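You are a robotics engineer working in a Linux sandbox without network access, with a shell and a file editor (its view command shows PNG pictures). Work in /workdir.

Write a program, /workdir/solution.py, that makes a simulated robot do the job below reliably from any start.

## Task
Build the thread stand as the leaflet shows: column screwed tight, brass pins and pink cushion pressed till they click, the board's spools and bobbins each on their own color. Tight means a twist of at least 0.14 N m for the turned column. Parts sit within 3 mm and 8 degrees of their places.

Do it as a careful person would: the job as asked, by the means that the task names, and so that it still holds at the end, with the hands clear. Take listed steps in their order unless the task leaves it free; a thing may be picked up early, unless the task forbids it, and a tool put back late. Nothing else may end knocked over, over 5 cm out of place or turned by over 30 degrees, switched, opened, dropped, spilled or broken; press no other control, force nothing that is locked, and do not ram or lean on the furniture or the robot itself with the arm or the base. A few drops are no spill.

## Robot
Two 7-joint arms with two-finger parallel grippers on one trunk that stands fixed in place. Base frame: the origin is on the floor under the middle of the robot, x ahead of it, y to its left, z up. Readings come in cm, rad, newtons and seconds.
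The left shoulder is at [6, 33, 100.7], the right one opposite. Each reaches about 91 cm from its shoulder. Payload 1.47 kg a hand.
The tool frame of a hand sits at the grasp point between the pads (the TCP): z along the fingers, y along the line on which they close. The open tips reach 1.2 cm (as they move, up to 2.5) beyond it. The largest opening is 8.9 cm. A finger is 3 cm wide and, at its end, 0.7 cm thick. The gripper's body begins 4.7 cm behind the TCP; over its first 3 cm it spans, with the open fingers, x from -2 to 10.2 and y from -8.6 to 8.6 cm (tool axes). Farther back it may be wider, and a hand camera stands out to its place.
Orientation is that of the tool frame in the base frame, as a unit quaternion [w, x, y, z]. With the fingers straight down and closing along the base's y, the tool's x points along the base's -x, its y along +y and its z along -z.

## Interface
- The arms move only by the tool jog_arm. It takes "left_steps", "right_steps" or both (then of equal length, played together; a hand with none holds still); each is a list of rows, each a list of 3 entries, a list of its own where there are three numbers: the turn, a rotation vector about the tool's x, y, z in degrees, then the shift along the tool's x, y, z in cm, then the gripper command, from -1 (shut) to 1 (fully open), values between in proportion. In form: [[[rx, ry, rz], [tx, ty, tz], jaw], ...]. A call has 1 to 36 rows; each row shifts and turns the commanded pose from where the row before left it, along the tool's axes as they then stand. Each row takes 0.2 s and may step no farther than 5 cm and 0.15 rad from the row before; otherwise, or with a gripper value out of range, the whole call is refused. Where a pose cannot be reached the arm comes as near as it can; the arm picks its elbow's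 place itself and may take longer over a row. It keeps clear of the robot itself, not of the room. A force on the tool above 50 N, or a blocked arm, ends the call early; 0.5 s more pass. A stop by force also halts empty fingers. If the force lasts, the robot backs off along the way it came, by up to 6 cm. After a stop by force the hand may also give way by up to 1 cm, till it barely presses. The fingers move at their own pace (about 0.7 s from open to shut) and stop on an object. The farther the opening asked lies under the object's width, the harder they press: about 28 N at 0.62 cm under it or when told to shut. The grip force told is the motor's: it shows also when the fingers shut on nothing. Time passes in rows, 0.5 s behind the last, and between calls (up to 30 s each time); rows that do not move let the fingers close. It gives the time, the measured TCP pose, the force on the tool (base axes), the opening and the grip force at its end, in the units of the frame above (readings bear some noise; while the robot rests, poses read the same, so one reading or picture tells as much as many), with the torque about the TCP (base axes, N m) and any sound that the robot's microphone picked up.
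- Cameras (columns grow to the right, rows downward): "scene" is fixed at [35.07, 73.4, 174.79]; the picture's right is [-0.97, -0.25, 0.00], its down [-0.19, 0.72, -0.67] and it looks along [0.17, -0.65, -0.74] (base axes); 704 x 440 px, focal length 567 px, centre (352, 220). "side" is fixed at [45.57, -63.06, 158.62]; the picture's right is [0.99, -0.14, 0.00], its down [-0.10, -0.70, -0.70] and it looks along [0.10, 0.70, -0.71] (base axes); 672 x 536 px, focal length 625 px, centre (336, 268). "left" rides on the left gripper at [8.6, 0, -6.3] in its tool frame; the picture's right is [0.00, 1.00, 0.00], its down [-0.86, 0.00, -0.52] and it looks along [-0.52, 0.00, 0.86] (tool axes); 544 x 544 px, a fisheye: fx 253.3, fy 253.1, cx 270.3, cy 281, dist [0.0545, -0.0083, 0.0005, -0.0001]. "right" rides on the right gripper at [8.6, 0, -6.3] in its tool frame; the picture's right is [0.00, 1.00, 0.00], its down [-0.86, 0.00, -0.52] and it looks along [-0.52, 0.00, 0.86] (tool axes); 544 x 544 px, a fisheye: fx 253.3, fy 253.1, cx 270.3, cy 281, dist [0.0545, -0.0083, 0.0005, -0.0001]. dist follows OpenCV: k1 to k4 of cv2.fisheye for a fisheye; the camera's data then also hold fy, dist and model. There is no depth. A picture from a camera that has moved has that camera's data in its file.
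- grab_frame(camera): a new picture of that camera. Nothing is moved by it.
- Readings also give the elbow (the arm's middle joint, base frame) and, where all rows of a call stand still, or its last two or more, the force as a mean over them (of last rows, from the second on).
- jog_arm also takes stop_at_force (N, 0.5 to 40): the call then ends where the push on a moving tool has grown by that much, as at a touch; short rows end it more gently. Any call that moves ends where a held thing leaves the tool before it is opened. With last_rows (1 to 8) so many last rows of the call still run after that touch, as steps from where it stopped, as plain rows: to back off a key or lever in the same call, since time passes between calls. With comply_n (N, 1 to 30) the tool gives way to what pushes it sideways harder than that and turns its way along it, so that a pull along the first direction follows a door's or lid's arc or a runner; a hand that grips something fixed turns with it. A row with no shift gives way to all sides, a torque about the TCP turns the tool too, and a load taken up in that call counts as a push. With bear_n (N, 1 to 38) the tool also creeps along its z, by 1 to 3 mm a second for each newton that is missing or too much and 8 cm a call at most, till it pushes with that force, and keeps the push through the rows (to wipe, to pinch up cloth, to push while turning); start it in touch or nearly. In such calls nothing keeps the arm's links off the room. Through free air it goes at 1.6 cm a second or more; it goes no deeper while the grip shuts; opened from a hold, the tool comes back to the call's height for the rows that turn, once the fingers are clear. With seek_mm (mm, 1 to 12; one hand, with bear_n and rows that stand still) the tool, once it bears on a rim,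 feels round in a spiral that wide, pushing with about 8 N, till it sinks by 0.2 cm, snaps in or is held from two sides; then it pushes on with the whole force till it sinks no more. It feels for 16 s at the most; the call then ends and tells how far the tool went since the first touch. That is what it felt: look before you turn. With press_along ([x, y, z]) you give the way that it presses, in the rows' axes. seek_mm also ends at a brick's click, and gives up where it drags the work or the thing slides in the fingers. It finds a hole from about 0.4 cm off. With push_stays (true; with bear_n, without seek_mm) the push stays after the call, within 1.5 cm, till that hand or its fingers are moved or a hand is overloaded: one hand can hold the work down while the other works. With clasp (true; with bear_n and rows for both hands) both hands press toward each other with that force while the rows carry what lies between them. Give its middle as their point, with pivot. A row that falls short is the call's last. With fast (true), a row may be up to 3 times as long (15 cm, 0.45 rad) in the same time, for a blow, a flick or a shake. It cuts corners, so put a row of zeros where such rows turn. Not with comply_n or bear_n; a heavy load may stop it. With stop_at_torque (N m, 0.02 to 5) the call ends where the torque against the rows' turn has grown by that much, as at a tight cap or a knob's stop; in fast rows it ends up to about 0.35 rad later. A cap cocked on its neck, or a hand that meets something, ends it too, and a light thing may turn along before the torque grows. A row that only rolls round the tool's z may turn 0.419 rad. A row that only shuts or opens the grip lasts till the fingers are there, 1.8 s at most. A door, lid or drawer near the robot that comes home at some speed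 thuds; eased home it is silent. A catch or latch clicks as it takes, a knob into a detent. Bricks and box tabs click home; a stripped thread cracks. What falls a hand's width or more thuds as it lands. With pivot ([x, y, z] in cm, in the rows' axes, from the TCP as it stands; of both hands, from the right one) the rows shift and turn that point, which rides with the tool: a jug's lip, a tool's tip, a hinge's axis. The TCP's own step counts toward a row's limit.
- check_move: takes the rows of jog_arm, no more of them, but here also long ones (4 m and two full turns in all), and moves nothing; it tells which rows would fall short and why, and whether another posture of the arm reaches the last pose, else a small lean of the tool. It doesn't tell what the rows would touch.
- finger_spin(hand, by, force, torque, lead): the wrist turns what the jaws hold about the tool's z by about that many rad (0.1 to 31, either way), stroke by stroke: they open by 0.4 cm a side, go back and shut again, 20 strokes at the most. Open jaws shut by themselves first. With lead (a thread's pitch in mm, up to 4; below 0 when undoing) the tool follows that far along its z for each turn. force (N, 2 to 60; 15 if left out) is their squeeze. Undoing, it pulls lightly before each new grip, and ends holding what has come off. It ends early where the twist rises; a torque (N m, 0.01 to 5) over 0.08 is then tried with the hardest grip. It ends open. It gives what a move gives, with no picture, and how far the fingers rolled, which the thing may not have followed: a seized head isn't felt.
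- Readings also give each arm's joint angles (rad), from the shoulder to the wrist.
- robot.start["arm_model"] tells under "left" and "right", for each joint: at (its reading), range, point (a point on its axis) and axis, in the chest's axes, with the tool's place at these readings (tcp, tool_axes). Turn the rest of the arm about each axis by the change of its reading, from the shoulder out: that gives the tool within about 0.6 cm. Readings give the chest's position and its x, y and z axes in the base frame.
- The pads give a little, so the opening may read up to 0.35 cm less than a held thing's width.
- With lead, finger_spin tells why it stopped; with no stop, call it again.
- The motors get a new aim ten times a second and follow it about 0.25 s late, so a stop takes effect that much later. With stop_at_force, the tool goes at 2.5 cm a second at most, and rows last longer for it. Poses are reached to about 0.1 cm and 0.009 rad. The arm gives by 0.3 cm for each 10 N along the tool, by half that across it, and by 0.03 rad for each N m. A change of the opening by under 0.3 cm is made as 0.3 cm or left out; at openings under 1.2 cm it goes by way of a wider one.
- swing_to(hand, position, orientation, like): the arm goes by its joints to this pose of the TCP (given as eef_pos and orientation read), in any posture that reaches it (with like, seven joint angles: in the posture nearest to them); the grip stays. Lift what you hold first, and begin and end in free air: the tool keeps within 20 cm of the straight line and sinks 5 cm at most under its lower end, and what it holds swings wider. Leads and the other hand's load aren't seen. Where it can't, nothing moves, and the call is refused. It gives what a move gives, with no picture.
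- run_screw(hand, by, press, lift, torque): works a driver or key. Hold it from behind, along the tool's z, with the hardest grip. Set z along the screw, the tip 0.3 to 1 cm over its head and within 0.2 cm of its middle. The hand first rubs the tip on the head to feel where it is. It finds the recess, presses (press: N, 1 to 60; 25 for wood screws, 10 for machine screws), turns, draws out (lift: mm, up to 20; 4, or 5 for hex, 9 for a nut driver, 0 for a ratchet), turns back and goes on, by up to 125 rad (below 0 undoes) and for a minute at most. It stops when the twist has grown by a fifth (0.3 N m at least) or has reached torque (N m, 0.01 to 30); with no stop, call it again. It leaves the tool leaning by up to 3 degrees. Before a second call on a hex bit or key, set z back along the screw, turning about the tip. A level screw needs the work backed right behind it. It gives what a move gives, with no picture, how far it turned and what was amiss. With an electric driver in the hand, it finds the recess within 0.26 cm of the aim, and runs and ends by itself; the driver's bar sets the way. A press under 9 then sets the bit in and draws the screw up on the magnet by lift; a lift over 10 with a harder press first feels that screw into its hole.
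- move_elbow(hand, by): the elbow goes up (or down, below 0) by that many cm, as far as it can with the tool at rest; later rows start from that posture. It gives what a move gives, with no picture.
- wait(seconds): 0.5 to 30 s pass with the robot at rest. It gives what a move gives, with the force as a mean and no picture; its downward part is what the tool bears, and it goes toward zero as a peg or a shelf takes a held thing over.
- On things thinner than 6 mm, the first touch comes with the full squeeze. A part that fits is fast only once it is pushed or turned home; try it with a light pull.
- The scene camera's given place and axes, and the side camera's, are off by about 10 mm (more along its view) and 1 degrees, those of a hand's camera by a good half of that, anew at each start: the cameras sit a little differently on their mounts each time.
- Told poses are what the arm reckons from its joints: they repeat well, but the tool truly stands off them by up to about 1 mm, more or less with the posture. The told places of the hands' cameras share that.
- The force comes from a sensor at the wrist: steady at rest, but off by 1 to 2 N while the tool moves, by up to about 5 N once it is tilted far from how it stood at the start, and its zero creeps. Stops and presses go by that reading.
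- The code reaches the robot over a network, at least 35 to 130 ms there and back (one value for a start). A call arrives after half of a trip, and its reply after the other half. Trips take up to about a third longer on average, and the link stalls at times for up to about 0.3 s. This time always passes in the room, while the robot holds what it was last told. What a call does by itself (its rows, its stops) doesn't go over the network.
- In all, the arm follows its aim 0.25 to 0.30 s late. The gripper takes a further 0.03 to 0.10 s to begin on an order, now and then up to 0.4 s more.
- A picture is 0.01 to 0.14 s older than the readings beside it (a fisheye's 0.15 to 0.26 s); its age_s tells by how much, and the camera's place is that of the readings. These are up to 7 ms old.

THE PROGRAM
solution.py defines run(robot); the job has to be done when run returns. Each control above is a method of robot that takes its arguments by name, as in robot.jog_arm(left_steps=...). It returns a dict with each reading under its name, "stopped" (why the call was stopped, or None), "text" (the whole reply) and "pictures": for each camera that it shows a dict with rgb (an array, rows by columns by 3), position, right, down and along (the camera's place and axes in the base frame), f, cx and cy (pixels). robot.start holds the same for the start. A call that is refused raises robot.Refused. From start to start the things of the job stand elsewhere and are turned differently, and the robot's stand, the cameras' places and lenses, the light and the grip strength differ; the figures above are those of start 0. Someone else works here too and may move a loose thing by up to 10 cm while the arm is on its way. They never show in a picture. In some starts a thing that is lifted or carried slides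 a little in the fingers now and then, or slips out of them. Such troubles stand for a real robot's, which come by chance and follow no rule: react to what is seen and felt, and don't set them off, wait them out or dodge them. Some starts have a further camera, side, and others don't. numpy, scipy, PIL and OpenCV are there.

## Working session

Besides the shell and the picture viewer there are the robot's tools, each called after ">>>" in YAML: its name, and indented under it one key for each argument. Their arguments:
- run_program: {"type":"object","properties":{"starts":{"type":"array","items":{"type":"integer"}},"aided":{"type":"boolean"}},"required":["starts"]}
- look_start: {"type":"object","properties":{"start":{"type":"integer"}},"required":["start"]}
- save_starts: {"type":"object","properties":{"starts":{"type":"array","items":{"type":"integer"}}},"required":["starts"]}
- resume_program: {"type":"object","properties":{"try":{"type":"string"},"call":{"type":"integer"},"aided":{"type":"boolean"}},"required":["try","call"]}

Start 0 reads:
time: 0.0
left_eef_pos: [36.32, 59.16, 111.91]
left_orientation: [0.0, 0.0, 1.0, 0.0]
left_force: [0.0, 0.0, 0.0]
left_wrist_torque: [0.0, 0.0, 0.0]
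left_width: 8.88
left_gripper_force: 0.1
left_joint angles: [-0.693, -0.248, -0.016, 1.864, -0.003, 1.525, 2.435]
left_elbow: [4.29, 31.71, 130.41]
right_eef_pos: [35.88, -15.69, 117.8]
right_orientation: [0.0, 0.0, 1.0, -0.001]
right_force: [0.0, 0.0, 0.0]
right_wrist_torque: [0.0, 0.0, 0.0]
right_width: 8.88
right_gripper_force: 0.0
right_joint angles: [1.225, -0.445, -0.483, 1.796, -0.206, 1.744, -2.395]
right_elbow: [5.52, -41.81, 129.1]
chest position: [-0.0, -0.0, 100.7]
chest axes: [[1.0, 0.0004, 0.0], [-0.0004, 1.0, 0.0], [0.0, 0.0, 1.0]]
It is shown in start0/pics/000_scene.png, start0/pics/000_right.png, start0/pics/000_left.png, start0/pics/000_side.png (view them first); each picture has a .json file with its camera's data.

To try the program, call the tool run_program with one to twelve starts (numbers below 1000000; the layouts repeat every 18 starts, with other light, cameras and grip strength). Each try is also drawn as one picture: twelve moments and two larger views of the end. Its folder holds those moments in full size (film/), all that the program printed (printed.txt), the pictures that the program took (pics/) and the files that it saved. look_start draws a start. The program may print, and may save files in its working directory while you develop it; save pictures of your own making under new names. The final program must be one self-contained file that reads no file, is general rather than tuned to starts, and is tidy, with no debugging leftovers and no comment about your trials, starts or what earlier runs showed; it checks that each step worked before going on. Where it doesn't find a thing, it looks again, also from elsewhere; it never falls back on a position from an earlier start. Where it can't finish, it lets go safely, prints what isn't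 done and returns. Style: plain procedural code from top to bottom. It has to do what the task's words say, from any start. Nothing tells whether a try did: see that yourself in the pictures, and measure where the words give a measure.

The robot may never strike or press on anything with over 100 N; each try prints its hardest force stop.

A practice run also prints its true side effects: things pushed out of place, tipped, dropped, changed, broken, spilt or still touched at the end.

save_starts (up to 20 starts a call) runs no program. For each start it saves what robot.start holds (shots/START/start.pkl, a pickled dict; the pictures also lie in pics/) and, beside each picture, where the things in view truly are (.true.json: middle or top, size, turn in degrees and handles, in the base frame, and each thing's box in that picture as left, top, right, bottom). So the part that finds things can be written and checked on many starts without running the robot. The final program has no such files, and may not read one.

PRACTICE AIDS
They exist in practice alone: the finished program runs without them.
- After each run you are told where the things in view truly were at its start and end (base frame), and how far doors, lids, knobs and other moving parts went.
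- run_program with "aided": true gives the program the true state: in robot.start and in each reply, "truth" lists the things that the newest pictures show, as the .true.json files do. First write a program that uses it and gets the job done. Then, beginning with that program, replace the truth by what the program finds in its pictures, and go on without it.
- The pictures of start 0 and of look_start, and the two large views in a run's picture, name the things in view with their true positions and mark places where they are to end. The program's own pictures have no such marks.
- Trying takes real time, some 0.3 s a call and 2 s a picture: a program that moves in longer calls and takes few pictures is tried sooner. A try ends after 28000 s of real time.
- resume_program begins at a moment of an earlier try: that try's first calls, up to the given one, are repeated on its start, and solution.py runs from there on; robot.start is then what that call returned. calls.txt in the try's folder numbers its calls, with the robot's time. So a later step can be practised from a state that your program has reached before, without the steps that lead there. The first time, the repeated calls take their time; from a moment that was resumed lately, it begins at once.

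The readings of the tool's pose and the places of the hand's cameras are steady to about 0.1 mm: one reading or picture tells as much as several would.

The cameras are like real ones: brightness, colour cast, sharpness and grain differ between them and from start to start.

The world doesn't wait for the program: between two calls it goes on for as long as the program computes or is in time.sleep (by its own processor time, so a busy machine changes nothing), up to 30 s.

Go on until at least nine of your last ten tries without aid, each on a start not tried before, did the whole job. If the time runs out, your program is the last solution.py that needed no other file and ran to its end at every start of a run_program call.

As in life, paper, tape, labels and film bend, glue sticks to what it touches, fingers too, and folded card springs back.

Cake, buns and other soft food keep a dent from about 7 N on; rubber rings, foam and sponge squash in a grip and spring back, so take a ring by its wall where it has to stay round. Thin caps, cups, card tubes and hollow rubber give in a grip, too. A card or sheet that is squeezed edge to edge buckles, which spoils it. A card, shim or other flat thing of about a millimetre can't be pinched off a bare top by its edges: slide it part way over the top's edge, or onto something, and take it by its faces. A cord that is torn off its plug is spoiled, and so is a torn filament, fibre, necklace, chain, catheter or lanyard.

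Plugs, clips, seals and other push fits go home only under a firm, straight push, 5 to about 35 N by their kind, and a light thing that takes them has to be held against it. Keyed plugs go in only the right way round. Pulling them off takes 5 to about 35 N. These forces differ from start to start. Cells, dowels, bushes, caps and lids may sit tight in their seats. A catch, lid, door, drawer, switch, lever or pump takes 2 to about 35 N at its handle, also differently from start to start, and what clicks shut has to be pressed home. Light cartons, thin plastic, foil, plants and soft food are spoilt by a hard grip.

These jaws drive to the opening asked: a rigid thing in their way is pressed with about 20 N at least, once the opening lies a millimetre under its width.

```bash
cd /workdir; ls -laR . | head -50; for f in start0/pics/*.json; do echo $f; cat $f; echo; done; nproc; free -g; python3 -c "import cv2, numpy, scipy; print(cv2.__version__, numpy.__version__, scipy.__version__)"
```

```text
.:
total 16
drwxr-xr-x  4 agent agent 4096 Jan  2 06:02 .
drwxr-xr-x 22 root  root  4096 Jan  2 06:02 ..
drwxr-xr-x  2 agent agent 4096 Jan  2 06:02 pics
drwxr-xr-x  3 agent agent 4096 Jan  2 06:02 start0

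./pics:
total 8
drwxr-xr-x 2 agent agent 4096 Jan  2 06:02 .
drwxr-xr-x 4 agent agent 4096 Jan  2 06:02 ..

./start0:
total 12
drwxr-xr-x 3 agent agent 4096 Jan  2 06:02 .
drwxr-xr-x 4 agent agent 4096 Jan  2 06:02 ..
drwxr-xr-x 2 agent agent 4096 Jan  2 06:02 pics

./start0/pics:
total 2048
drwxr-xr-x 2 agent agent   4096 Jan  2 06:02 .
drwxr-xr-x 3 agent agent   4096 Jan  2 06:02 ..
-rw-r--r-- 1 agent agent    272 Jan  1  1970 000_left.json
-rw-r--r-- 1 agent agent 410554 Jan  1  1970 000_left.png
-rw-r--r-- 1 agent agent    271 Jan  1  1970 000_right.json
-rw-r--r-- 1 agent agent 437729 Jan  1  1970 000_right.png
-rw-r--r-- 1 agent agent    195 Jan  1  1970 000_scene.json
-rw-r--r-- 1 agent agent 580886 Jan  1  1970 000_scene.png
-rw-r--r-- 1 agent agent    197 Jan  1  1970 000_side.json
-rw-r--r-- 1 agent agent 636986 Jan  1  1970 000_side.png
start0/pics/000_left.json
{"position": [27.75, 59.07, 118.15], "right": [-0.0002, 1.0, -0.0014], "down": [0.8551, 0.0009, 0.5185], "along": [0.5185, -0.0011, -0.8551], "f": 253.3, "cx": 270.3, "cy": 281.0, "fy": 253.1, "dist": [0.0545, -0.0083, 0.0005, -0.0001], "model": "fisheye", "age_s": 0.224}
start0/pics/000_right.json
{"position": [27.32, -15.75, 124.12], "right": [-0.0011, 1.0, -0.0026], "down": [0.855, 0.0023, 0.5185], "along": [0.5185, -0.0016, -0.855], "f": 253.3, "cx": 270.3, "cy": 281.0, "fy": 253.1, "dist": [0.0545, -0.0083, 0.0005, -0.0001], "model": "fisheye", "age_s": 0.206}
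start0/pics/000_scene.json
{"position": [35.07, 73.4, 174.79], "right": [-0.9672, -0.254, 0.0], "down": [-0.1886, 0.7182, -0.6698], "along": [0.1701, -0.6478, -0.7425], "f": 567.1, "cx": 352.0, "cy": 220.0, "age_s": 0.087}
start0/pics/000_side.json
{"position": [45.57, -63.06, 158.62], "right": [0.9903, -0.1389, 0.0], "down": [-0.0987, -0.7036, -0.7037], "along": [0.0977, 0.6969, -0.7105], "f": 624.9, "cx": 336.0, "cy": 268.0, "age_s": 0.101}
2
               total        used        free      shared  buff/cache   available
Mem:               3           0           3           0           0           3
Swap:              0           0           0
4.12.0 2.3.5 1.16.1
```

View /workdir/start0/pics/000_scene.png

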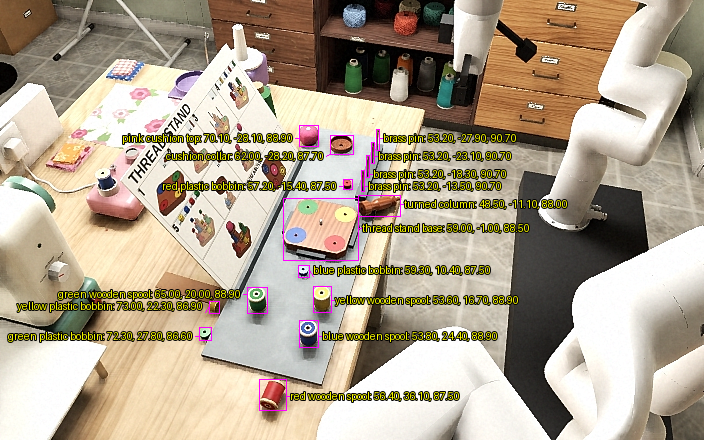

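View /workdir/start0/pics/000_right.png

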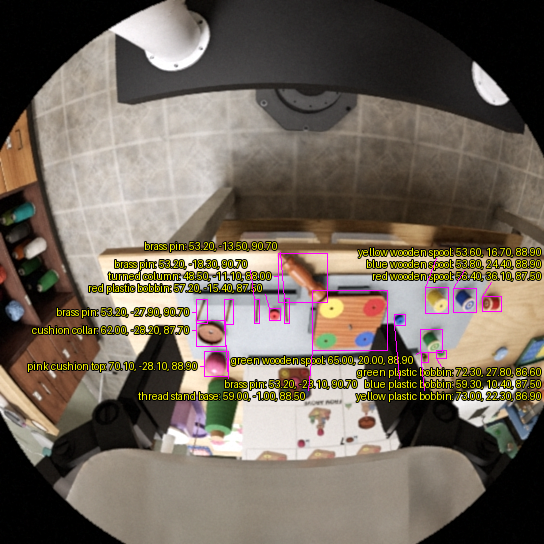

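View /workdir/start0/pics/000_left.png

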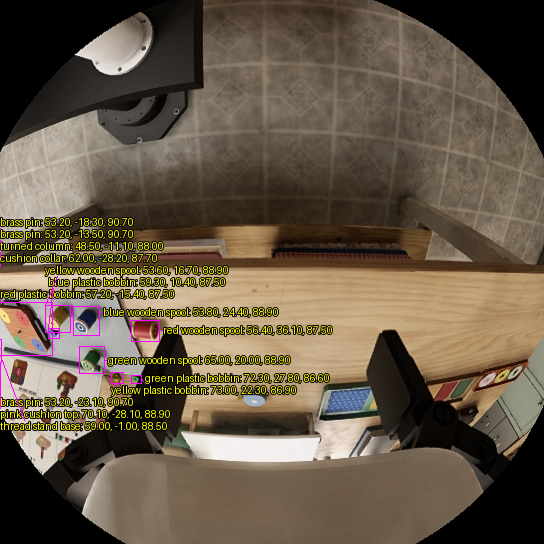

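View /workdir/start0/pics/000_side.png

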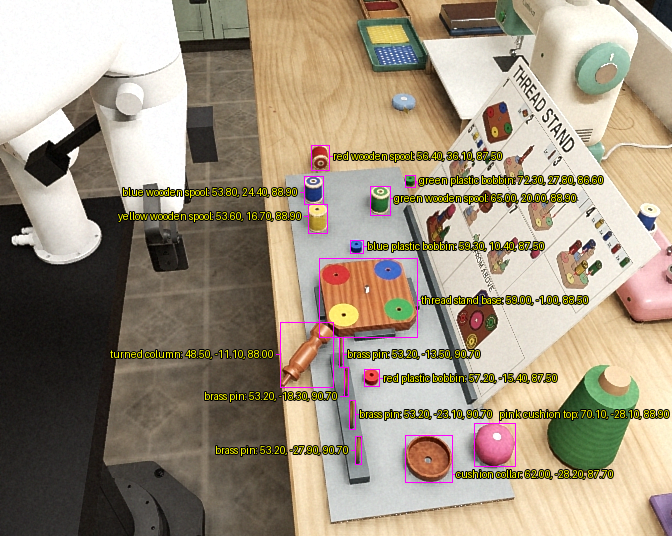

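>>> save_starts:
  starts: [0,1,2,3,4,5,6,7,8,9,10,11,12,13,14,15,16,17]

```text
shots/0: start.pkl, pics/000_scene.true.json, pics/000_right.true.json, pics/000_left.true.json, pics/000_side.true.json
shots/1: start.pkl, pics/000_scene.true.json, pics/000_right.true.json, pics/000_left.true.json, pics/000_side.true.json
shots/2: start.pkl, pics/000_scene.true.json, pics/000_right.true.json, pics/000_left.true.json, pics/000_side.true.json
shots/3: start.pkl, pics/000_scene.true.json, pics/000_right.true.json, pics/000_left.true.json, pics/000_side.true.json
shots/4: start.pkl, pics/000_scene.true.json, pics/000_right.true.json, pics/000_left.true.json, pics/000_side.true.json
shots/5: start.pkl, pics/000_scene.true.json, pics/000_right.true.json, pics/000_left.true.json, pics/000_side.true.json
shots/6: start.pkl, pics/000_scene.true.json, pics/000_right.true.json, pics/000_left.true.json, pics/000_side.true.json
shots/7: start.pkl, pics/000_scene.true.json, pics/000_right.true.json, pics/000_left.true.json, pics/000_side.true.json
shots/8: start.pkl, pics/000_scene.true.json, pics/000_right.true.json, pics/000_left.true.json, pics/000_side.true.json
shots/9: start.pkl, pics/000_scene.true.json, pics/000_right.true.json, pics/000_left.true.json, pics/000_side.true.json
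shots/10: start.pkl, pics/000_scene.true.json, pics/000_right.true.json, pics/000_left.true.json, pics/000_side.true.json
shots/11: start.pkl, pics/000_scene.true.json, pics/000_right.true.json, pics/000_left.true.json, pics/000_side.true.json
shots/12: start.pkl, pics/000_scene.true.json, pics/000_right.true.json, pics/000_left.true.json, pics/000_side.true.json
shots/13: start.pkl, pics/000_scene.true.json, pics/000_right.true.json, pics/000_left.true.json, pics/000_side.true.json
shots/14: start.pkl, pics/000_scene.true.json, pics/000_right.true.json, pics/000_left.true.json, pics/000_side.true.json
shots/15: start.pkl, pics/000_scene.true.json, pics/000_right.true.json, pics/000_left.true.json, pics/000_side.true.json
shots/16: start.pkl, pics/000_scene.true.json, pics/000_right.true.json, pics/000_left.true.json, pics/000_side.true.json
shots/17: start.pkl, pics/000_scene.true.json, pics/000_right.true.json, pics/000_left.true.json, pics/000_side.true.json
```

```bash
cd /workdir; ls -R shots/0; cat shots/0/pics/000_scene.true.json; echo; python3 -c "
import pickle
d=pickle.load(open('shots/0/start.pkl','rb'))
for k,v in d.items():
    if k=='pictures':
        for c,p in v.items(): print(c,{a:(b if a!='rgb' else b.shape) for a,b in p.items()})
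    else: print(k,':',v)
"
```

```text
shots/0:
pics
start.pkl

shots/0/pics:
000_left.json
000_left.png
000_left.true.json
000_right.json
000_right.png
000_right.true.json
000_scene.json
000_scene.png
000_scene.true.json
000_side.json
000_side.png
000_side.true.json
{"time_s": 0.0, "things": [{"name": "green wooden spool", "centre": [65.0, 20.0, 88.9], "size": [3.2, 3.0, 4.0], "yaw": -103.0, "tilt": 0, "foot_top_z": [86.9, 90.9], "box": [247, 287, 267, 313]}, {"name": "green plastic bobbin", "centre": [72.3, 27.8, 86.6], "size": [2.0, 2.0, 1.2], "yaw": -14.0, "tilt": 0, "foot_top_z": [86.0, 87.2], "box": [199, 327, 211, 340]}, {"name": "red wooden spool", "centre": [56.4, 36.1, 87.5], "size": [3.2, 3.0, 4.0], "yaw": 177.0, "tilt": 90, "foot_top_z": [85.5, 89.5], "box": [259, 379, 286, 410]}, {"name": "red plastic bobbin", "centre": [57.2, -15.4, 87.5], "size": [2.0, 2.0, 1.2], "yaw": -61.0, "tilt": 0, "foot_top_z": [86.9, 88.1], "box": [343, 179, 352, 189]}, {"name": "blue wooden spool", "centre": [53.8, 24.4, 88.9], "size": [3.2, 3.0, 4.0], "yaw": 176.0, "tilt": 0, "foot_top_z": [86.9, 90.9], "box": [299, 320, 318, 347]}, {"name": "blue plastic bobbin", "centre": [59.3, 10.4, 87.5], "size": [2.0, 2.0, 1.2], "yaw": 39.0, "tilt": 0, "foot_top_z": [86.9, 88.1], "box": [298, 265, 309, 277]}, {"name": "yellow wooden spool", "centre": [53.6, 16.7, 88.9], "size": [3.2, 3.0, 4.0], "yaw": 145.0, "tilt": 0, "foot_top_z": [86.9, 90.9], "box": [313, 286, 331, 312]}, {"name": "yellow plastic bobbin", "centre": [73.0, 22.3, 86.9], "size": [2.0, 2.0, 1.2], "yaw": -90.0, "tilt": 90, "foot_top_z": [85.6, 88.3], "box": [209, 301, 219, 313]}, {"name": "cushion collar", "centre": [62.0, -28.2, 87.7], "size": [5.6, 5.6, 1.6], "yaw": 138.0, "tilt": 0, "foot_top_z": [86.9, 88.5], "box": [330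, 135, 353, 154]}, {"name": "turned column", "centre": [48.5, -11.1, 88.0], "size": [3.0, 2.9, 10.2], "yaw": -43.0, "tilt": 102, "foot_top_z": [85.5, 90.5], "box": [358, 195, 400, 216]}, {"name": "brass pin", "centre": [53.2, -13.5, 90.7], "size": [0.5, 0.5, 7.6], "yaw": -90.0, "tilt": 0, "foot_top_z": [86.9, 94.5], "box": [361, 170, 364, 191]}, {"name": "brass pin", "centre": [53.2, -18.3, 90.7], "size": [0.5, 0.5, 7.6], "yaw": -90.0, "tilt": 0, "foot_top_z": [86.9, 94.5], "box": [366, 155, 369, 177]}, {"name": "brass pin", "centre": [53.2, -23.1, 90.7], "size": [0.5, 0.5, 7.6], "yaw": -90.0, "tilt": 0, "foot_top_z": [86.9, 94.5], "box": [371, 142, 374, 163]}, {"name": "brass pin", "centre": [53.2, -27.9, 90.7], "size": [0.5, 0.5, 7.6], "yaw": -90.0, "tilt": 0, "foot_top_z": [86.9, 94.5], "box": [376, 129, 379, 150]}, {"name": "pink cushion top", "centre": [70.1, -28.1, 88.9], "size": [4.7, 4.7, 4.1], "yaw": -10.0, "tilt": 0, "foot_top_z": [86.9, 91.0], "box": [299, 125, 318, 146]}, {"name": "thread stand base", "centre": [59.0, -1.0, 88.5], "size": [13.2, 13.2, 3.3], "yaw": -90.0, "tilt": 0, "foot_top_z": [86.9, 90.2], "box": [283, 198, 358, 260]}]}
stopped : None
text : time: 0.0
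left_eef_pos: [36.32, 59.16, 111.91]
left_orientation: [0.0, 0.0, 1.0, 0.0]
left_force: [0.0, 0.0, 0.0]
left_wrist_torque: [0.0, 0.0, 0.0]
left_width: 8.88
left_gripper_force: 0.1
left_joint angles: [-0.693, -0.248, -0.016, 1.864, -0.003, 1.525, 2.435]
left_elbow: [4.29, 31.71, 130.41]
right_eef_pos: [35.88, -15.69, 117.8]
right_orientation: [0.0, 0.0, 1.0, -0.001]
right_force: [0.0, 0.0, 0.0]
right_wrist_torque: [0.0, 0.0, 0.0]
right_width: 8.88
right_gripper_force: 0.0
right_joint angles: [1.225, -0.445, -0.483, 1.796, -0.206, 1.744, -2.395]
right_elbow: [5.52, -41.81, 129.1]
chest position: [-0.0, -0.0, 100.7]
chest axes: [[1.0, 0.0004, 0.0], [-0.0004, 1.0, 0.0], [0.0, 0.0, 1.0]]
time : 0.0
left_eef_pos : [36.32, 59.16, 111.91]
left_orientation : [0.0, 0.0, 1.0, 0.0]
left_force : [0.0, 0.0, 0.0]
left_wrist_torque : [0.0, 0.0, 0.0]
left_width : 8.88
left_gripper_force : 0.1
left_joint angles : [-0.693, -0.248, -0.016, 1.864, -0.003, 1.525, 2.435]
left_elbow : [4.29, 31.71, 130.41]
right_eef_pos : [35.88, -15.69, 117.8]
right_orientation : [0.0, 0.0, 1.0, -0.001]
right_force : [0.0, 0.0, 0.0]
right_wrist_torque : [0.0, 0.0, 0.0]
right_width : 8.88
right_gripper_force : 0.0
right_joint angles : [1.225, -0.445, -0.483, 1.796, -0.206, 1.744, -2.395]
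right_elbow : [5.52, -41.81, 129.1]
chest position : [-0.0, -0.0, 100.7]
chest axes : [[1.0, 0.0004, 0.0], [-0.0004, 1.0, 0.0], [0.0, 0.0, 1.0]]
scene {'position': array([ 35.07,  73.4 , 174.79]), 'right': array([-0.9672, -0.254 ,  0.    ]), 'down': array([-0.1886,  0.7182, -0.6698]), 'along': array([ 0.1701, -0.6478, -0.7425]), 'f': 567.1, 'cx': 352.0, 'cy': 220.0, 'age_s': 0.087, 'rgb': (440, 704, 3)}
right {'position': array([ 27.32, -15.75, 124.12]), 'right': array([-0.0011,  1.    , -0.0026]), 'down': array([0.855 , 0.0023, 0.5185]), 'along': array([ 0.5185, -0.0016, -0.855 ]), 'f': 253.3, 'cx': 270.3, 'cy': 281.0, 'fy': 253.1, 'dist': array([ 0.0545, -0.0083,  0.0005, -0.0001]), 'model': 'fisheye', 'age_s': 0.206, 'rgb': (544, 544, 3)}
left {'position': array([ 27.75,  59.07, 118.15]), 'right': array([-2.0e-04,  1.0e+00, -1.4e-03]), 'down': array([0.8551, 0.0009, 0.5185]), 'along': array([ 0.5185, -0.0011, -0.8551]), 'f': 253.3, 'cx': 270.3, 'cy': 281.0, 'fy': 253.1, 'dist': array([ 0.0545, -0.0083,  0.0005, -0.0001]), 'model': 'fisheye', 'age_s': 0.224, 'rgb': (544, 544, 3)}
side {'position': array([ 45.57, -63.06, 158.62]), 'right': array([ 0.9903, -0.1389,  0.    ]), 'down': array([-0.0987, -0.7036, -0.7037]), 'along': array([ 0.0977,  0.6969, -0.7105]), 'f': 624.9, 'cx': 336.0, 'cy': 268.0, 'age_s': 0.101, 'rgb': (536, 672, 3)}
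arm_model : {'left': {'at': [-0.69255, -0.24819, -0.01518, 1.86401, -0.00401, 1.52577, 2.43404], 'range': [[-3.05433, 3.05433], [-2.02458, 2.05949], [-3.05433, 3.05433], [-0.05236, 3.15905], [-3.05433, 3.05433], [-1.65806, 3.10669], [-3.05433, 3.05433]], 'point': [[6.0, 33.0, 0.0], [6.0, 33.0, 0.0], [0.46, 28.4, 28.4], [4.33, 31.71, 29.69], [30.58, 54.19, 35.89], [30.58, 54.19, 35.89], [36.36, 59.13, 26.19]], 'axis': [[0.0, 0.0, -1.0], [-0.6385, 0.7696, 0.0], [0.1891, 0.1569, -0.9694], [-0.6498, 0.7601, -0.0037], [-0.7594, -0.649, 0.0451], [-0.6497, 0.7602, 0.0003], [0.0002, -0.0002, 1.0]], 'slides': [False, False, False, False, False, False, False], 'tcp': [36.36, 59.13, 11.21], 'tool_axes': [[-1.0, 0.0005, 0.0002], [0.0005, 1.0, 0.0002], [-0.0002, 0.0002, -1.0]]}, 'right': {'at': [1.2254, -0.44541, -0.48293, 1.79542, -0.20525, 1.74323, -2.39407], 'range': [[-3.05433, 3.05433], [-2.02458, 2.05949], [-3.05433, 3.05433], [-0.05236, 3.15905], [-3.05433, 3.05433], [-1.65806, 3.10669], [-3.05433, 3.05433]], 'point': [[6.0, -33.0, 0.0], [6.0, -33.0, 0.0], [1.73, -44.88, 26.44], [5.44, -41.76, 28.44], [30.3, -20.84, 41.78], [30.3, -20.84, 41.78], [35.87, -15.68, 32.07]], 'axis': [[0.0, 0.0, 1.0], [-0.9409, 0.3386, 0.0], [-0.1459, -0.4054, 0.9024], [-0.6915, 0.6941, 0.2001], [0.7222, 0.6702, 0.171], [-0.6801, 0.7331, -0.0008], [0.0001, -0.001, -1.0]], 'slides': [False, False, False, False, False, False, False], 'tcp': [35.87, -15.69, 17.09], 'tool_axes': [[-1.0, -0.0004, -0.0001], [-0.0004, 1.0, -0.001], [0.0001, -0.001, -1.0]]}}
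```

```bash
cd /workdir; cat > lsall.py <<'E'
import json,glob,pickle,sys
for s in map(int,sys.argv[1:]):
    d=pickle.load(open(f'shots/{s}/start.pkl','rb'))
    print('== start',s,list(d['pictures']),d['left_eef_pos'],d['right_eef_pos'],d['chest position'],d['chest axes'][0])
    seen={}
    for f in glob.glob(f'shots/{s}/pics/*.true.json'):
        for t in json.load(open(f))['things']:
            seen[(t['name'],tuple(t['centre']))]=t
    for k in sorted(seen):
        t=seen[k]; print('  ',t['name'].ljust(24),t['centre'],t['size'],t['yaw'],t['tilt'],t['foot_top_z'], {a:b for a,b in t.items() if a not in('name','centre','size','yaw','tilt','foot_top_z','box')} or '')
E
python3 lsall.py 0 1 2 3 4 5 6 7 8
```

```text
== start 0 ['scene', 'right', 'left', 'side'] [36.32, 59.16, 111.91] [35.88, -15.69, 117.8] [-0.0, -0.0, 100.7] [1.0, 0.0004, 0.0]
   blue plastic bobbin      [59.3, 10.4, 87.5] [2.0, 2.0, 1.2] 39.0 0 [86.9, 88.1] 
   blue wooden spool        [53.8, 24.4, 88.9] [3.2, 3.0, 4.0] 176.0 0 [86.9, 90.9] 
   brass pin                [53.2, -27.9, 90.7] [0.5, 0.5, 7.6] -90.0 0 [86.9, 94.5] 
   brass pin                [53.2, -23.1, 90.7] [0.5, 0.5, 7.6] -90.0 0 [86.9, 94.5] 
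   brass pin                [53.2, -18.3, 90.7] [0.5, 0.5, 7.6] -90.0 0 [86.9, 94.5] 
   brass pin                [53.2, -13.5, 90.7] [0.5, 0.5, 7.6] -90.0 0 [86.9, 94.5] 
   cushion collar           [62.0, -28.2, 87.7] [5.6, 5.6, 1.6] 138.0 0 [86.9, 88.5] 
   green plastic bobbin     [72.3, 27.8, 86.6] [2.0, 2.0, 1.2] -14.0 0 [86.0, 87.2] 
   green wooden spool       [65.0, 20.0, 88.9] [3.2, 3.0, 4.0] -103.0 0 [86.9, 90.9] 
   pink cushion top         [70.1, -28.1, 88.9] [4.7, 4.7, 4.1] -10.0 0 [86.9, 91.0] 
   red plastic bobbin       [57.2, -15.4, 87.5] [2.0, 2.0, 1.2] -61.0 0 [86.9, 88.1] 
   red wooden spool         [56.4, 36.1, 87.5] [3.2, 3.0, 4.0] 177.0 90 [85.5, 89.5] 
   thread stand base        [59.0, -1.0, 88.5] [13.2, 13.2, 3.3] -90.0 0 [86.9, 90.2] 
   turned column            [48.5, -11.1, 88.0] [3.0, 2.9, 10.2] -43.0 102 [85.5, 90.5] 
   yellow plastic bobbin    [73.0, 22.3, 86.9] [2.0, 2.0, 1.2] -90.0 90 [85.6, 88.3] 
   yellow wooden spool      [53.6, 16.7, 88.9] [3.2, 3.0, 4.0] 145.0 0 [86.9, 90.9] 
== start 1 ['scene', 'right', 'left', 'side'] [37.74, 10.42, 117.89] [34.33, -61.33, 117.36] [0.0, -0.01, 100.7] [1.0, 0.0004, 0.0]
   blue plastic bobbin      [65.4, 3.1, 87.5] [2.0, 2.0, 1.2] 18.0 0 [86.9, 88.1] 
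   blue wooden spool        [54.9, 12.3, 88.9] [3.2, 3.0, 4.0] -158.0 0 [86.9, 90.9] 
   brass pin                [58.2, -32.9, 90.7] [0.5, 0.5, 7.6] -90.0 0 [86.9, 94.5] 
   brass pin                [58.2, -28.1, 90.7] [0.5, 0.5, 7.6] -90.0 0 [86.9, 94.5] 
   brass pin                [58.2, -23.3, 90.7] [0.5, 0.5, 7.6] -90.0 0 [86.9, 94.5] 
   brass pin                [58.2, -18.5, 90.7] [0.5, 0.5, 7.6] -90.0 0 [86.9, 94.5] 
   cushion collar           [64.5, -30.5, 87.7] [5.6, 5.6, 1.6] -50.0 0 [86.9, 88.5] 
   green plastic bobbin     [70.5, 9.3, 87.5] [2.0, 2.0, 1.2] -159.0 0 [86.9, 88.1] 
   green wooden spool       [78.7, 24.9, 87.5] [3.2, 3.0, 4.0] 87.0 90 [86.0, 89.0] 
   pink cushion top         [78.4, -34.2, 88.5] [4.7, 4.7, 4.1] 22.0 14 [85.7, 91.2] 
   red plastic bobbin       [69.1, 13.8, 87.5] [2.0, 2.0, 1.2] -52.0 0 [86.9, 88.1] 
   red wooden spool         [54.6, 22.4, 88.9] [3.2, 3.0, 4.0] 151.0 0 [86.9, 90.9] 
   thread stand base        [64.0, -6.0, 88.5] [13.2, 13.2, 3.3] -90.0 0 [86.9, 90.2] 
   turned column            [67.2, -22.2, 88.3] [3.0, 2.9, 10.2] -111.0 91 [86.7, 89.8] 
   yellow plastic bobbin    [74.6, 19.7, 87.5] [2.0, 2.0, 1.2] -94.0 0 [86.9, 88.1] 
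   yellow wooden spool      [54.4, 3.4, 88.9] [3.2, 3.0, 4.0] 3.0 0 [86.9, 90.9] 
== start 2 ['scene', 'right', 'left', 'side'] [37.26, 12.2, 115.32] [34.92, -60.72, 112.76] [0.01, 0.02, 100.71] [1.0, 0.0, 0.0]
   blue plastic bobbin      [74.9, 32.0, 87.5] [2.0, 2.0, 1.2] -103.0 0 [86.9, 88.1] 
   blue wooden spool        [61.5, 30.5, 88.9] [3.2, 3.0, 4.0] 160.0 0 [86.9, 90.9] 
   brass pin                [58.2, -22.9, 90.7] [0.5, 0.5, 7.6] -90.0 0 [86.9, 94.5] 
   brass pin                [58.2, -18.1, 90.7] [0.5, 0.5, 7.6] -90.0 0 [86.9, 94.5] 
   brass pin                [58.2, -13.3, 90.7] [0.5, 0.5, 7.6] -90.0 0 [86.9, 94.5] 
   brass pin                [58.2, -8.5, 90.7] [0.5, 0.5, 7.6] -90.0 0 [86.9, 94.5] 
   cushion collar           [65.6, -15.6, 87.7] [5.6, 5.6, 1.6] -180.0 0 [86.9, 88.5] 
   green plastic bobbin     [65.6, -7.6, 87.5] [2.0, 2.0, 1.2] -1.0 0 [86.9, 88.1] 
   green wooden spool       [56.8, 16.4, 88.9] [3.2, 3.0, 4.0] 38.0 0 [86.9, 90.9] 
   pink cushion top         [70.8, -27.1, 88.9] [4.7, 4.7, 4.1] 65.0 0 [86.9, 91.0] 
   red plastic bobbin       [53.6, -8.4, 87.1] [2.0, 2.0, 1.2] 5.0 42 [86.0, 88.3] 
   red wooden spool         [54.9, 35.8, 88.9] [3.2, 3.0, 4.0] -139.0 0 [86.9, 90.9] 
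   thread stand base        [64.0, 4.0, 88.5] [13.2, 13.2, 3.3] -90.0 0 [86.9, 90.2] 
   turned column            [61.8, -28.2, 88.3] [3.0, 2.9, 10.2] -99.0 91 [86.7, 89.8] 
   yellow plastic bobbin    [63.9, 19.1, 87.5] [2.0, 2.0, 1.2] -32.0 0 [86.9, 88.1] 
   yellow wooden spool      [54.3, 29.7, 88.9] [3.2, 3.0, 4.0] 132.0 0 [86.9, 90.9] 
== start 3 ['scene', 'right', 'left', 'side'] [34.24, 18.9, 114.26] [47.34, -63.91, 114.03] [0.01, 0.0, 100.69] [1.0, 0.0004, 0.0]
   blue plastic bobbin      [63.0, 18.2, 87.5] [2.0, 2.0, 1.2] 111.0 0 [86.9, 88.1] 
   blue wooden spool        [63.5, 11.0, 88.9] [3.2, 3.0, 4.0] -107.0 0 [86.9, 90.9] 
   brass pin                [58.2, -27.9, 90.7] [0.5, 0.5, 7.6] -90.0 0 [86.9, 94.5] 
   brass pin                [58.2, -23.1, 90.7] [0.5, 0.5, 7.6] -90.0 0 [86.9, 94.5] 
   brass pin                [58.2, -18.3, 90.7] [0.5, 0.5, 7.6] -90.0 0 [86.9, 94.5] 
   brass pin                [58.2, -13.5, 90.7] [0.5, 0.5, 7.6] -90.0 0 [86.9, 94.5] 
   cushion collar           [77.9, -29.9, 87.4] [5.6, 5.6, 1.6] -79.0 12 [85.9, 88.8] 
   green plastic bobbin     [53.5, 2.3, 87.1] [2.0, 2.0, 1.2] 8.0 39 [85.9, 88.3] 
   green wooden spool       [63.2, 35.7, 87.5] [3.2, 3.0, 4.0] -174.0 90 [86.0, 89.0] 
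   pink cushion top         [69.3, -20.5, 88.9] [4.7, 4.7, 4.1] 177.0 0 [86.9, 91.0] 
   red plastic bobbin       [62.1, -10.9, 87.5] [2.0, 2.0, 1.2] -95.0 0 [86.9, 88.1] 
   red wooden spool         [55.4, 27.8, 88.9] [3.2, 3.0, 4.0] -10.0 0 [86.9, 90.9] 
   thread stand base        [64.0, -1.0, 88.5] [13.2, 13.2, 3.3] -90.0 0 [86.9, 90.2] 
   turned column            [67.3, 16.4, 88.3] [3.0, 2.9, 10.2] -92.0 91 [86.7, 89.8] 
   yellow plastic bobbin    [54.4, 21.4, 87.5] [2.0, 2.0, 1.2] 111.0 0 [86.9, 88.1] 
   yellow wooden spool      [79.4, 27.6, 87.5] [3.2, 3.0, 4.0] -101.0 90 [85.3, 89.7] 
== start 4 ['scene', 'right', 'left', 'side'] [35.93, 15.65, 121.52] [45.74, -65.96, 109.03] [0.01, 0.02, 100.7] [1.0, 0.0004, 0.0]
   blue plastic bobbin      [54.7, 24.4, 87.5] [2.0, 2.0, 1.2] 123.0 0 [86.9, 88.1] 
   blue wooden spool        [79.8, 26.5, 87.5] [3.2, 3.0, 4.0] -89.0 90 [86.0, 89.0] 
   brass pin                [58.2, -27.9, 90.7] [0.5, 0.5, 7.6] -90.0 0 [86.9, 94.5] 
   brass pin                [58.2, -23.1, 90.7] [0.5, 0.5, 7.6] -90.0 0 [86.9, 94.5] 
   brass pin                [58.2, -18.3, 90.7] [0.5, 0.5, 7.6] -90.0 0 [86.9, 94.5] 
   brass pin                [58.2, -13.5, 90.7] [0.5, 0.5, 7.6] -90.0 0 [86.9, 94.5] 
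   cushion collar           [66.1, -33.4, 87.7] [5.6, 5.6, 1.6] 172.0 0 [86.9, 88.5] 
   green plastic bobbin     [57.0, 9.0, 87.5] [2.0, 2.0, 1.2] -5.0 0 [86.9, 88.1] 
   green wooden spool       [66.6, 24.0, 88.9] [3.2, 3.0, 4.0] -97.0 0 [86.9, 90.9] 
   pink cushion top         [78.4, -29.5, 88.5] [4.7, 4.7, 4.1] -102.0 14 [85.8, 91.1] 
   red plastic bobbin       [53.1, 30.4, 86.6] [2.0, 2.0, 1.2] -6.0 0 [86.0, 87.2] 
   red wooden spool         [69.5, 17.4, 88.9] [3.2, 3.0, 4.0] -14.0 0 [86.9, 90.9] 
   turned column            [61.3, -21.6, 88.3] [3.0, 2.9, 10.2] -9.0 91 [86.7, 89.8] 
   yellow plastic bobbin    [53.2, -6.4, 86.6] [2.0, 2.0, 1.2] 66.0 0 [86.0, 87.2] 
   yellow wooden spool      [71.1, 12.0, 88.9] [3.2, 3.0, 4.0] 148.0 0 [86.9, 90.9] 
== start 5 ['scene', 'right', 'left', 'side'] [30.71, 24.32, 119.38] [39.73, -54.58, 111.85] [-0.01, 0.01, 100.7] [1.0, 0.0, 0.0]
   blue plastic bobbin      [53.9, 23.3, 87.5] [2.0, 2.0, 1.2] 39.0 0 [86.9, 88.1] 
   blue wooden spool        [59.0, 28.0, 88.9] [3.2, 3.0, 4.0] 44.0 0 [86.9, 90.9] 
   brass pin                [53.2, -22.9, 90.7] [0.5, 0.5, 7.6] -90.0 0 [86.9, 94.5] 
   brass pin                [53.2, -18.1, 90.7] [0.5, 0.5, 7.6] -90.0 0 [86.9, 94.5] 
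   brass pin                [53.2, -13.3, 90.7] [0.5, 0.5, 7.6] -90.0 0 [86.9, 94.5] 
   brass pin                [53.2, -8.5, 90.7] [0.5, 0.5, 7.6] -90.0 0 [86.9, 94.5] 
   cushion collar           [58.8, -16.4, 87.7] [5.6, 5.6, 1.6] 119.0 0 [86.9, 88.5] 
   green plastic bobbin     [48.3, 3.2, 87.0] [2.0, 2.0, 1.2] -43.0 32 [85.8, 88.3] 
   green wooden spool       [57.0, 36.2, 88.9] [3.2, 3.0, 4.0] -145.0 0 [86.9, 90.9] 
   pink cushion top         [69.6, -23.6, 88.9] [4.7, 4.7, 4.1] -8.0 0 [86.9, 91.0] 
   red plastic bobbin       [68.0, 28.7, 87.5] [2.0, 2.0, 1.2] -116.0 0 [86.9, 88.1] 
   red wooden spool         [63.6, 40.5, 87.5] [3.2, 3.0, 4.0] 166.0 90 [85.3, 89.7] 
   turned column            [57.8, -24.6, 88.3] [3.0, 2.9, 10.2] -35.0 91 [86.7, 89.8] 
   yellow plastic bobbin    [47.3, 22.2, 86.9] [2.0, 2.0, 1.2] -97.0 90 [85.6, 88.3] 
   yellow wooden spool      [51.0, 36.3, 88.9] [3.2, 3.0, 4.0] 85.0 0 [86.9, 90.9] 
== start 6 ['scene', 'right', 'left', 'side'] [38.17, 8.76, 114.04] [30.91, -64.37, 112.58] [0.0, -0.02, 100.7] [1.0, 0.0004, 0.0]
   blue plastic bobbin      [52.8, 24.9, 86.6] [2.0, 2.0, 1.2] 100.0 0 [86.0, 87.2] 
   blue wooden spool        [57.0, 10.0, 88.9] [3.2, 3.0, 4.0] -22.0 0 [86.9, 90.9] 
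   brass pin                [58.2, -32.9, 90.7] [0.5, 0.5, 7.6] -90.0 0 [86.9, 94.5] 
   brass pin                [58.2, -28.1, 90.7] [0.5, 0.5, 7.6] -90.0 0 [86.9, 94.5] 
   brass pin                [58.2, -23.3, 90.7] [0.5, 0.5, 7.6] -90.0 0 [86.9, 94.5] 
   brass pin                [58.2, -18.5, 90.7] [0.5, 0.5, 7.6] -90.0 0 [86.9, 94.5] 
   cushion collar           [67.5, -35.0, 87.7] [5.6, 5.6, 1.6] 61.0 0 [86.9, 88.5] 
   green plastic bobbin     [63.2, 10.9, 87.5] [2.0, 2.0, 1.2] -36.0 0 [86.9, 88.1] 
   green wooden spool       [69.8, 5.1, 88.9] [3.2, 3.0, 4.0] -18.0 0 [86.9, 90.9] 
   pink cushion top         [75.9, -38.6, 88.9] [4.7, 4.7, 4.1] 48.0 0 [86.9, 91.0] 
   red plastic bobbin       [52.5, -6.5, 86.6] [2.0, 2.0, 1.2] -77.0 0 [86.0, 87.2] 
   red wooden spool         [70.7, 22.7, 88.9] [3.2, 3.0, 4.0] 171.0 0 [86.9, 90.9] 
   thread stand base        [64.0, -6.0, 88.5] [13.2, 13.2, 3.3] -90.0 0 [86.9, 90.2] 
   turned column            [62.1, -26.4, 88.3] [3.0, 2.9, 10.2] -13.0 91 [86.7, 89.8] 
   yellow plastic bobbin    [55.0, 5.1, 87.5] [2.0, 2.0, 1.2] -34.0 0 [86.9, 88.1] 
   yellow wooden spool      [63.0, 4.9, 88.9] [3.2, 3.0, 4.0] 103.0 0 [86.9, 90.9] 
== start 7 ['scene', 'right', 'left', 'side'] [31.72, 22.92, 115.33] [36.8, -13.34, 114.53] [0.0, -0.01, 100.71] [1.0, 0.0004, 0.0]
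   blue plastic bobbin      [59.5, 29.3, 87.5] [2.0, 2.0, 1.2] -163.0 0 [86.9, 88.1] 
   blue wooden spool        [72.9, 37.5, 88.0] [3.2, 3.0, 4.0] 97.0 0 [86.0, 90.0] 
   brass pin                [53.2, -22.9, 90.7] [0.5, 0.5, 7.6] -90.0 0 [86.9, 94.5] 
   brass pin                [53.2, -18.1, 90.7] [0.5, 0.5, 7.6] -90.0 0 [86.9, 94.5] 
   brass pin                [53.2, -13.3, 90.7] [0.5, 0.5, 7.6] -90.0 0 [86.9, 94.5] 
   brass pin                [53.2, -8.5, 90.7] [0.5, 0.5, 7.6] -90.0 0 [86.9, 94.5] 
   cushion collar           [60.6, -17.4, 87.7] [5.6, 5.6, 1.6] -162.0 0 [86.9, 88.5] 
   green plastic bobbin     [51.3, 20.4, 87.5] [2.0, 2.0, 1.2] -31.0 0 [86.9, 88.1] 
   green wooden spool       [60.9, 21.1, 88.9] [3.2, 3.0, 4.0] 76.0 0 [86.9, 90.9] 
   pink cushion top         [52.0, -30.1, 88.6] [4.7, 4.7, 4.1] 102.0 22 [85.7, 91.6] 
   red plastic bobbin       [49.3, 12.8, 87.5] [2.0, 2.0, 1.2] 140.0 0 [86.9, 88.1] 
   red wooden spool         [55.0, 36.7, 88.9] [3.2, 3.0, 4.0] -2.0 0 [86.9, 90.9] 
   thread stand base        [59.0, 4.0, 88.5] [13.2, 13.2, 3.3] -90.0 0 [86.9, 90.2] 
   turned column            [46.9, -1.8, 87.7] [3.0, 2.9, 10.2] 104.0 101 [84.8, 90.6] 
   yellow plastic bobbin    [64.4, 15.4, 87.5] [2.0, 2.0, 1.2] 102.0 0 [86.9, 88.1] 
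   yellow wooden spool      [46.5, 30.2, 87.5] [3.2, 3.0, 4.0] -93.0 90 [85.3, 89.7] 
== start 8 ['scene', 'right', 'left', 'side'] [34.39, 18.71, 118.92] [37.66, -10.75, 114.07] [0.0, -0.0, 100.73] [1.0, 0.0, 0.0]
   blue plastic bobbin      [59.6, 28.3, 87.5] [2.0, 2.0, 1.2] 167.0 0 [86.9, 88.1] 
   blue wooden spool        [55.2, 30.3, 88.9] [3.2, 3.0, 4.0] -99.0 0 [86.9, 90.9] 
   brass pin                [53.2, -27.9, 90.7] [0.5, 0.5, 7.6] -90.0 0 [86.9, 94.5] 
   brass pin                [53.2, -23.1, 90.7] [0.5, 0.5, 7.6] -90.0 0 [86.9, 94.5] 
   brass pin                [53.2, -18.3, 90.7] [0.5, 0.5, 7.6] -90.0 0 [86.9, 94.5] 
   brass pin                [53.2, -13.5, 90.7] [0.5, 0.5, 7.6] -90.0 0 [86.9, 94.5] 
   cushion collar           [48.0, -32.1, 87.4] [5.6, 5.6, 1.6] 6.0 14 [85.9, 88.9] 
   green plastic bobbin     [57.9, 11.6, 87.5] [2.0, 2.0, 1.2] 79.0 0 [86.9, 88.1] 
   green wooden spool       [74.9, 30.1, 87.5] [3.2, 3.0, 4.0] -104.0 90 [85.5, 89.5] 
   pink cushion top         [61.3, -33.4, 88.9] [4.7, 4.7, 4.1] -118.0 0 [86.9, 91.0] 
   red plastic bobbin       [67.6, 29.5, 87.5] [2.0, 2.0, 1.2] -30.0 0 [86.9, 88.1] 
   red wooden spool         [45.9, 30.6, 87.5] [3.2, 3.0, 4.0] -84.0 90 [85.5, 89.5] 
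   thread stand base        [59.0, -1.0, 88.5] [13.2, 13.2, 3.3] -90.0 0 [86.9, 90.2] 
   turned column            [65.2, -15.2, 88.3] [3.0, 2.9, 10.2] -173.0 91 [86.7, 89.8] 
   yellow plastic bobbin    [48.4, 21.1, 87.0] [2.0, 2.0, 1.2] 26.0 38 [85.8, 88.3] 
   yellow wooden spool      [57.5, 20.0, 88.9] [3.2, 3.0, 4.0] -47.0 0 [86.9, 90.9] 
```

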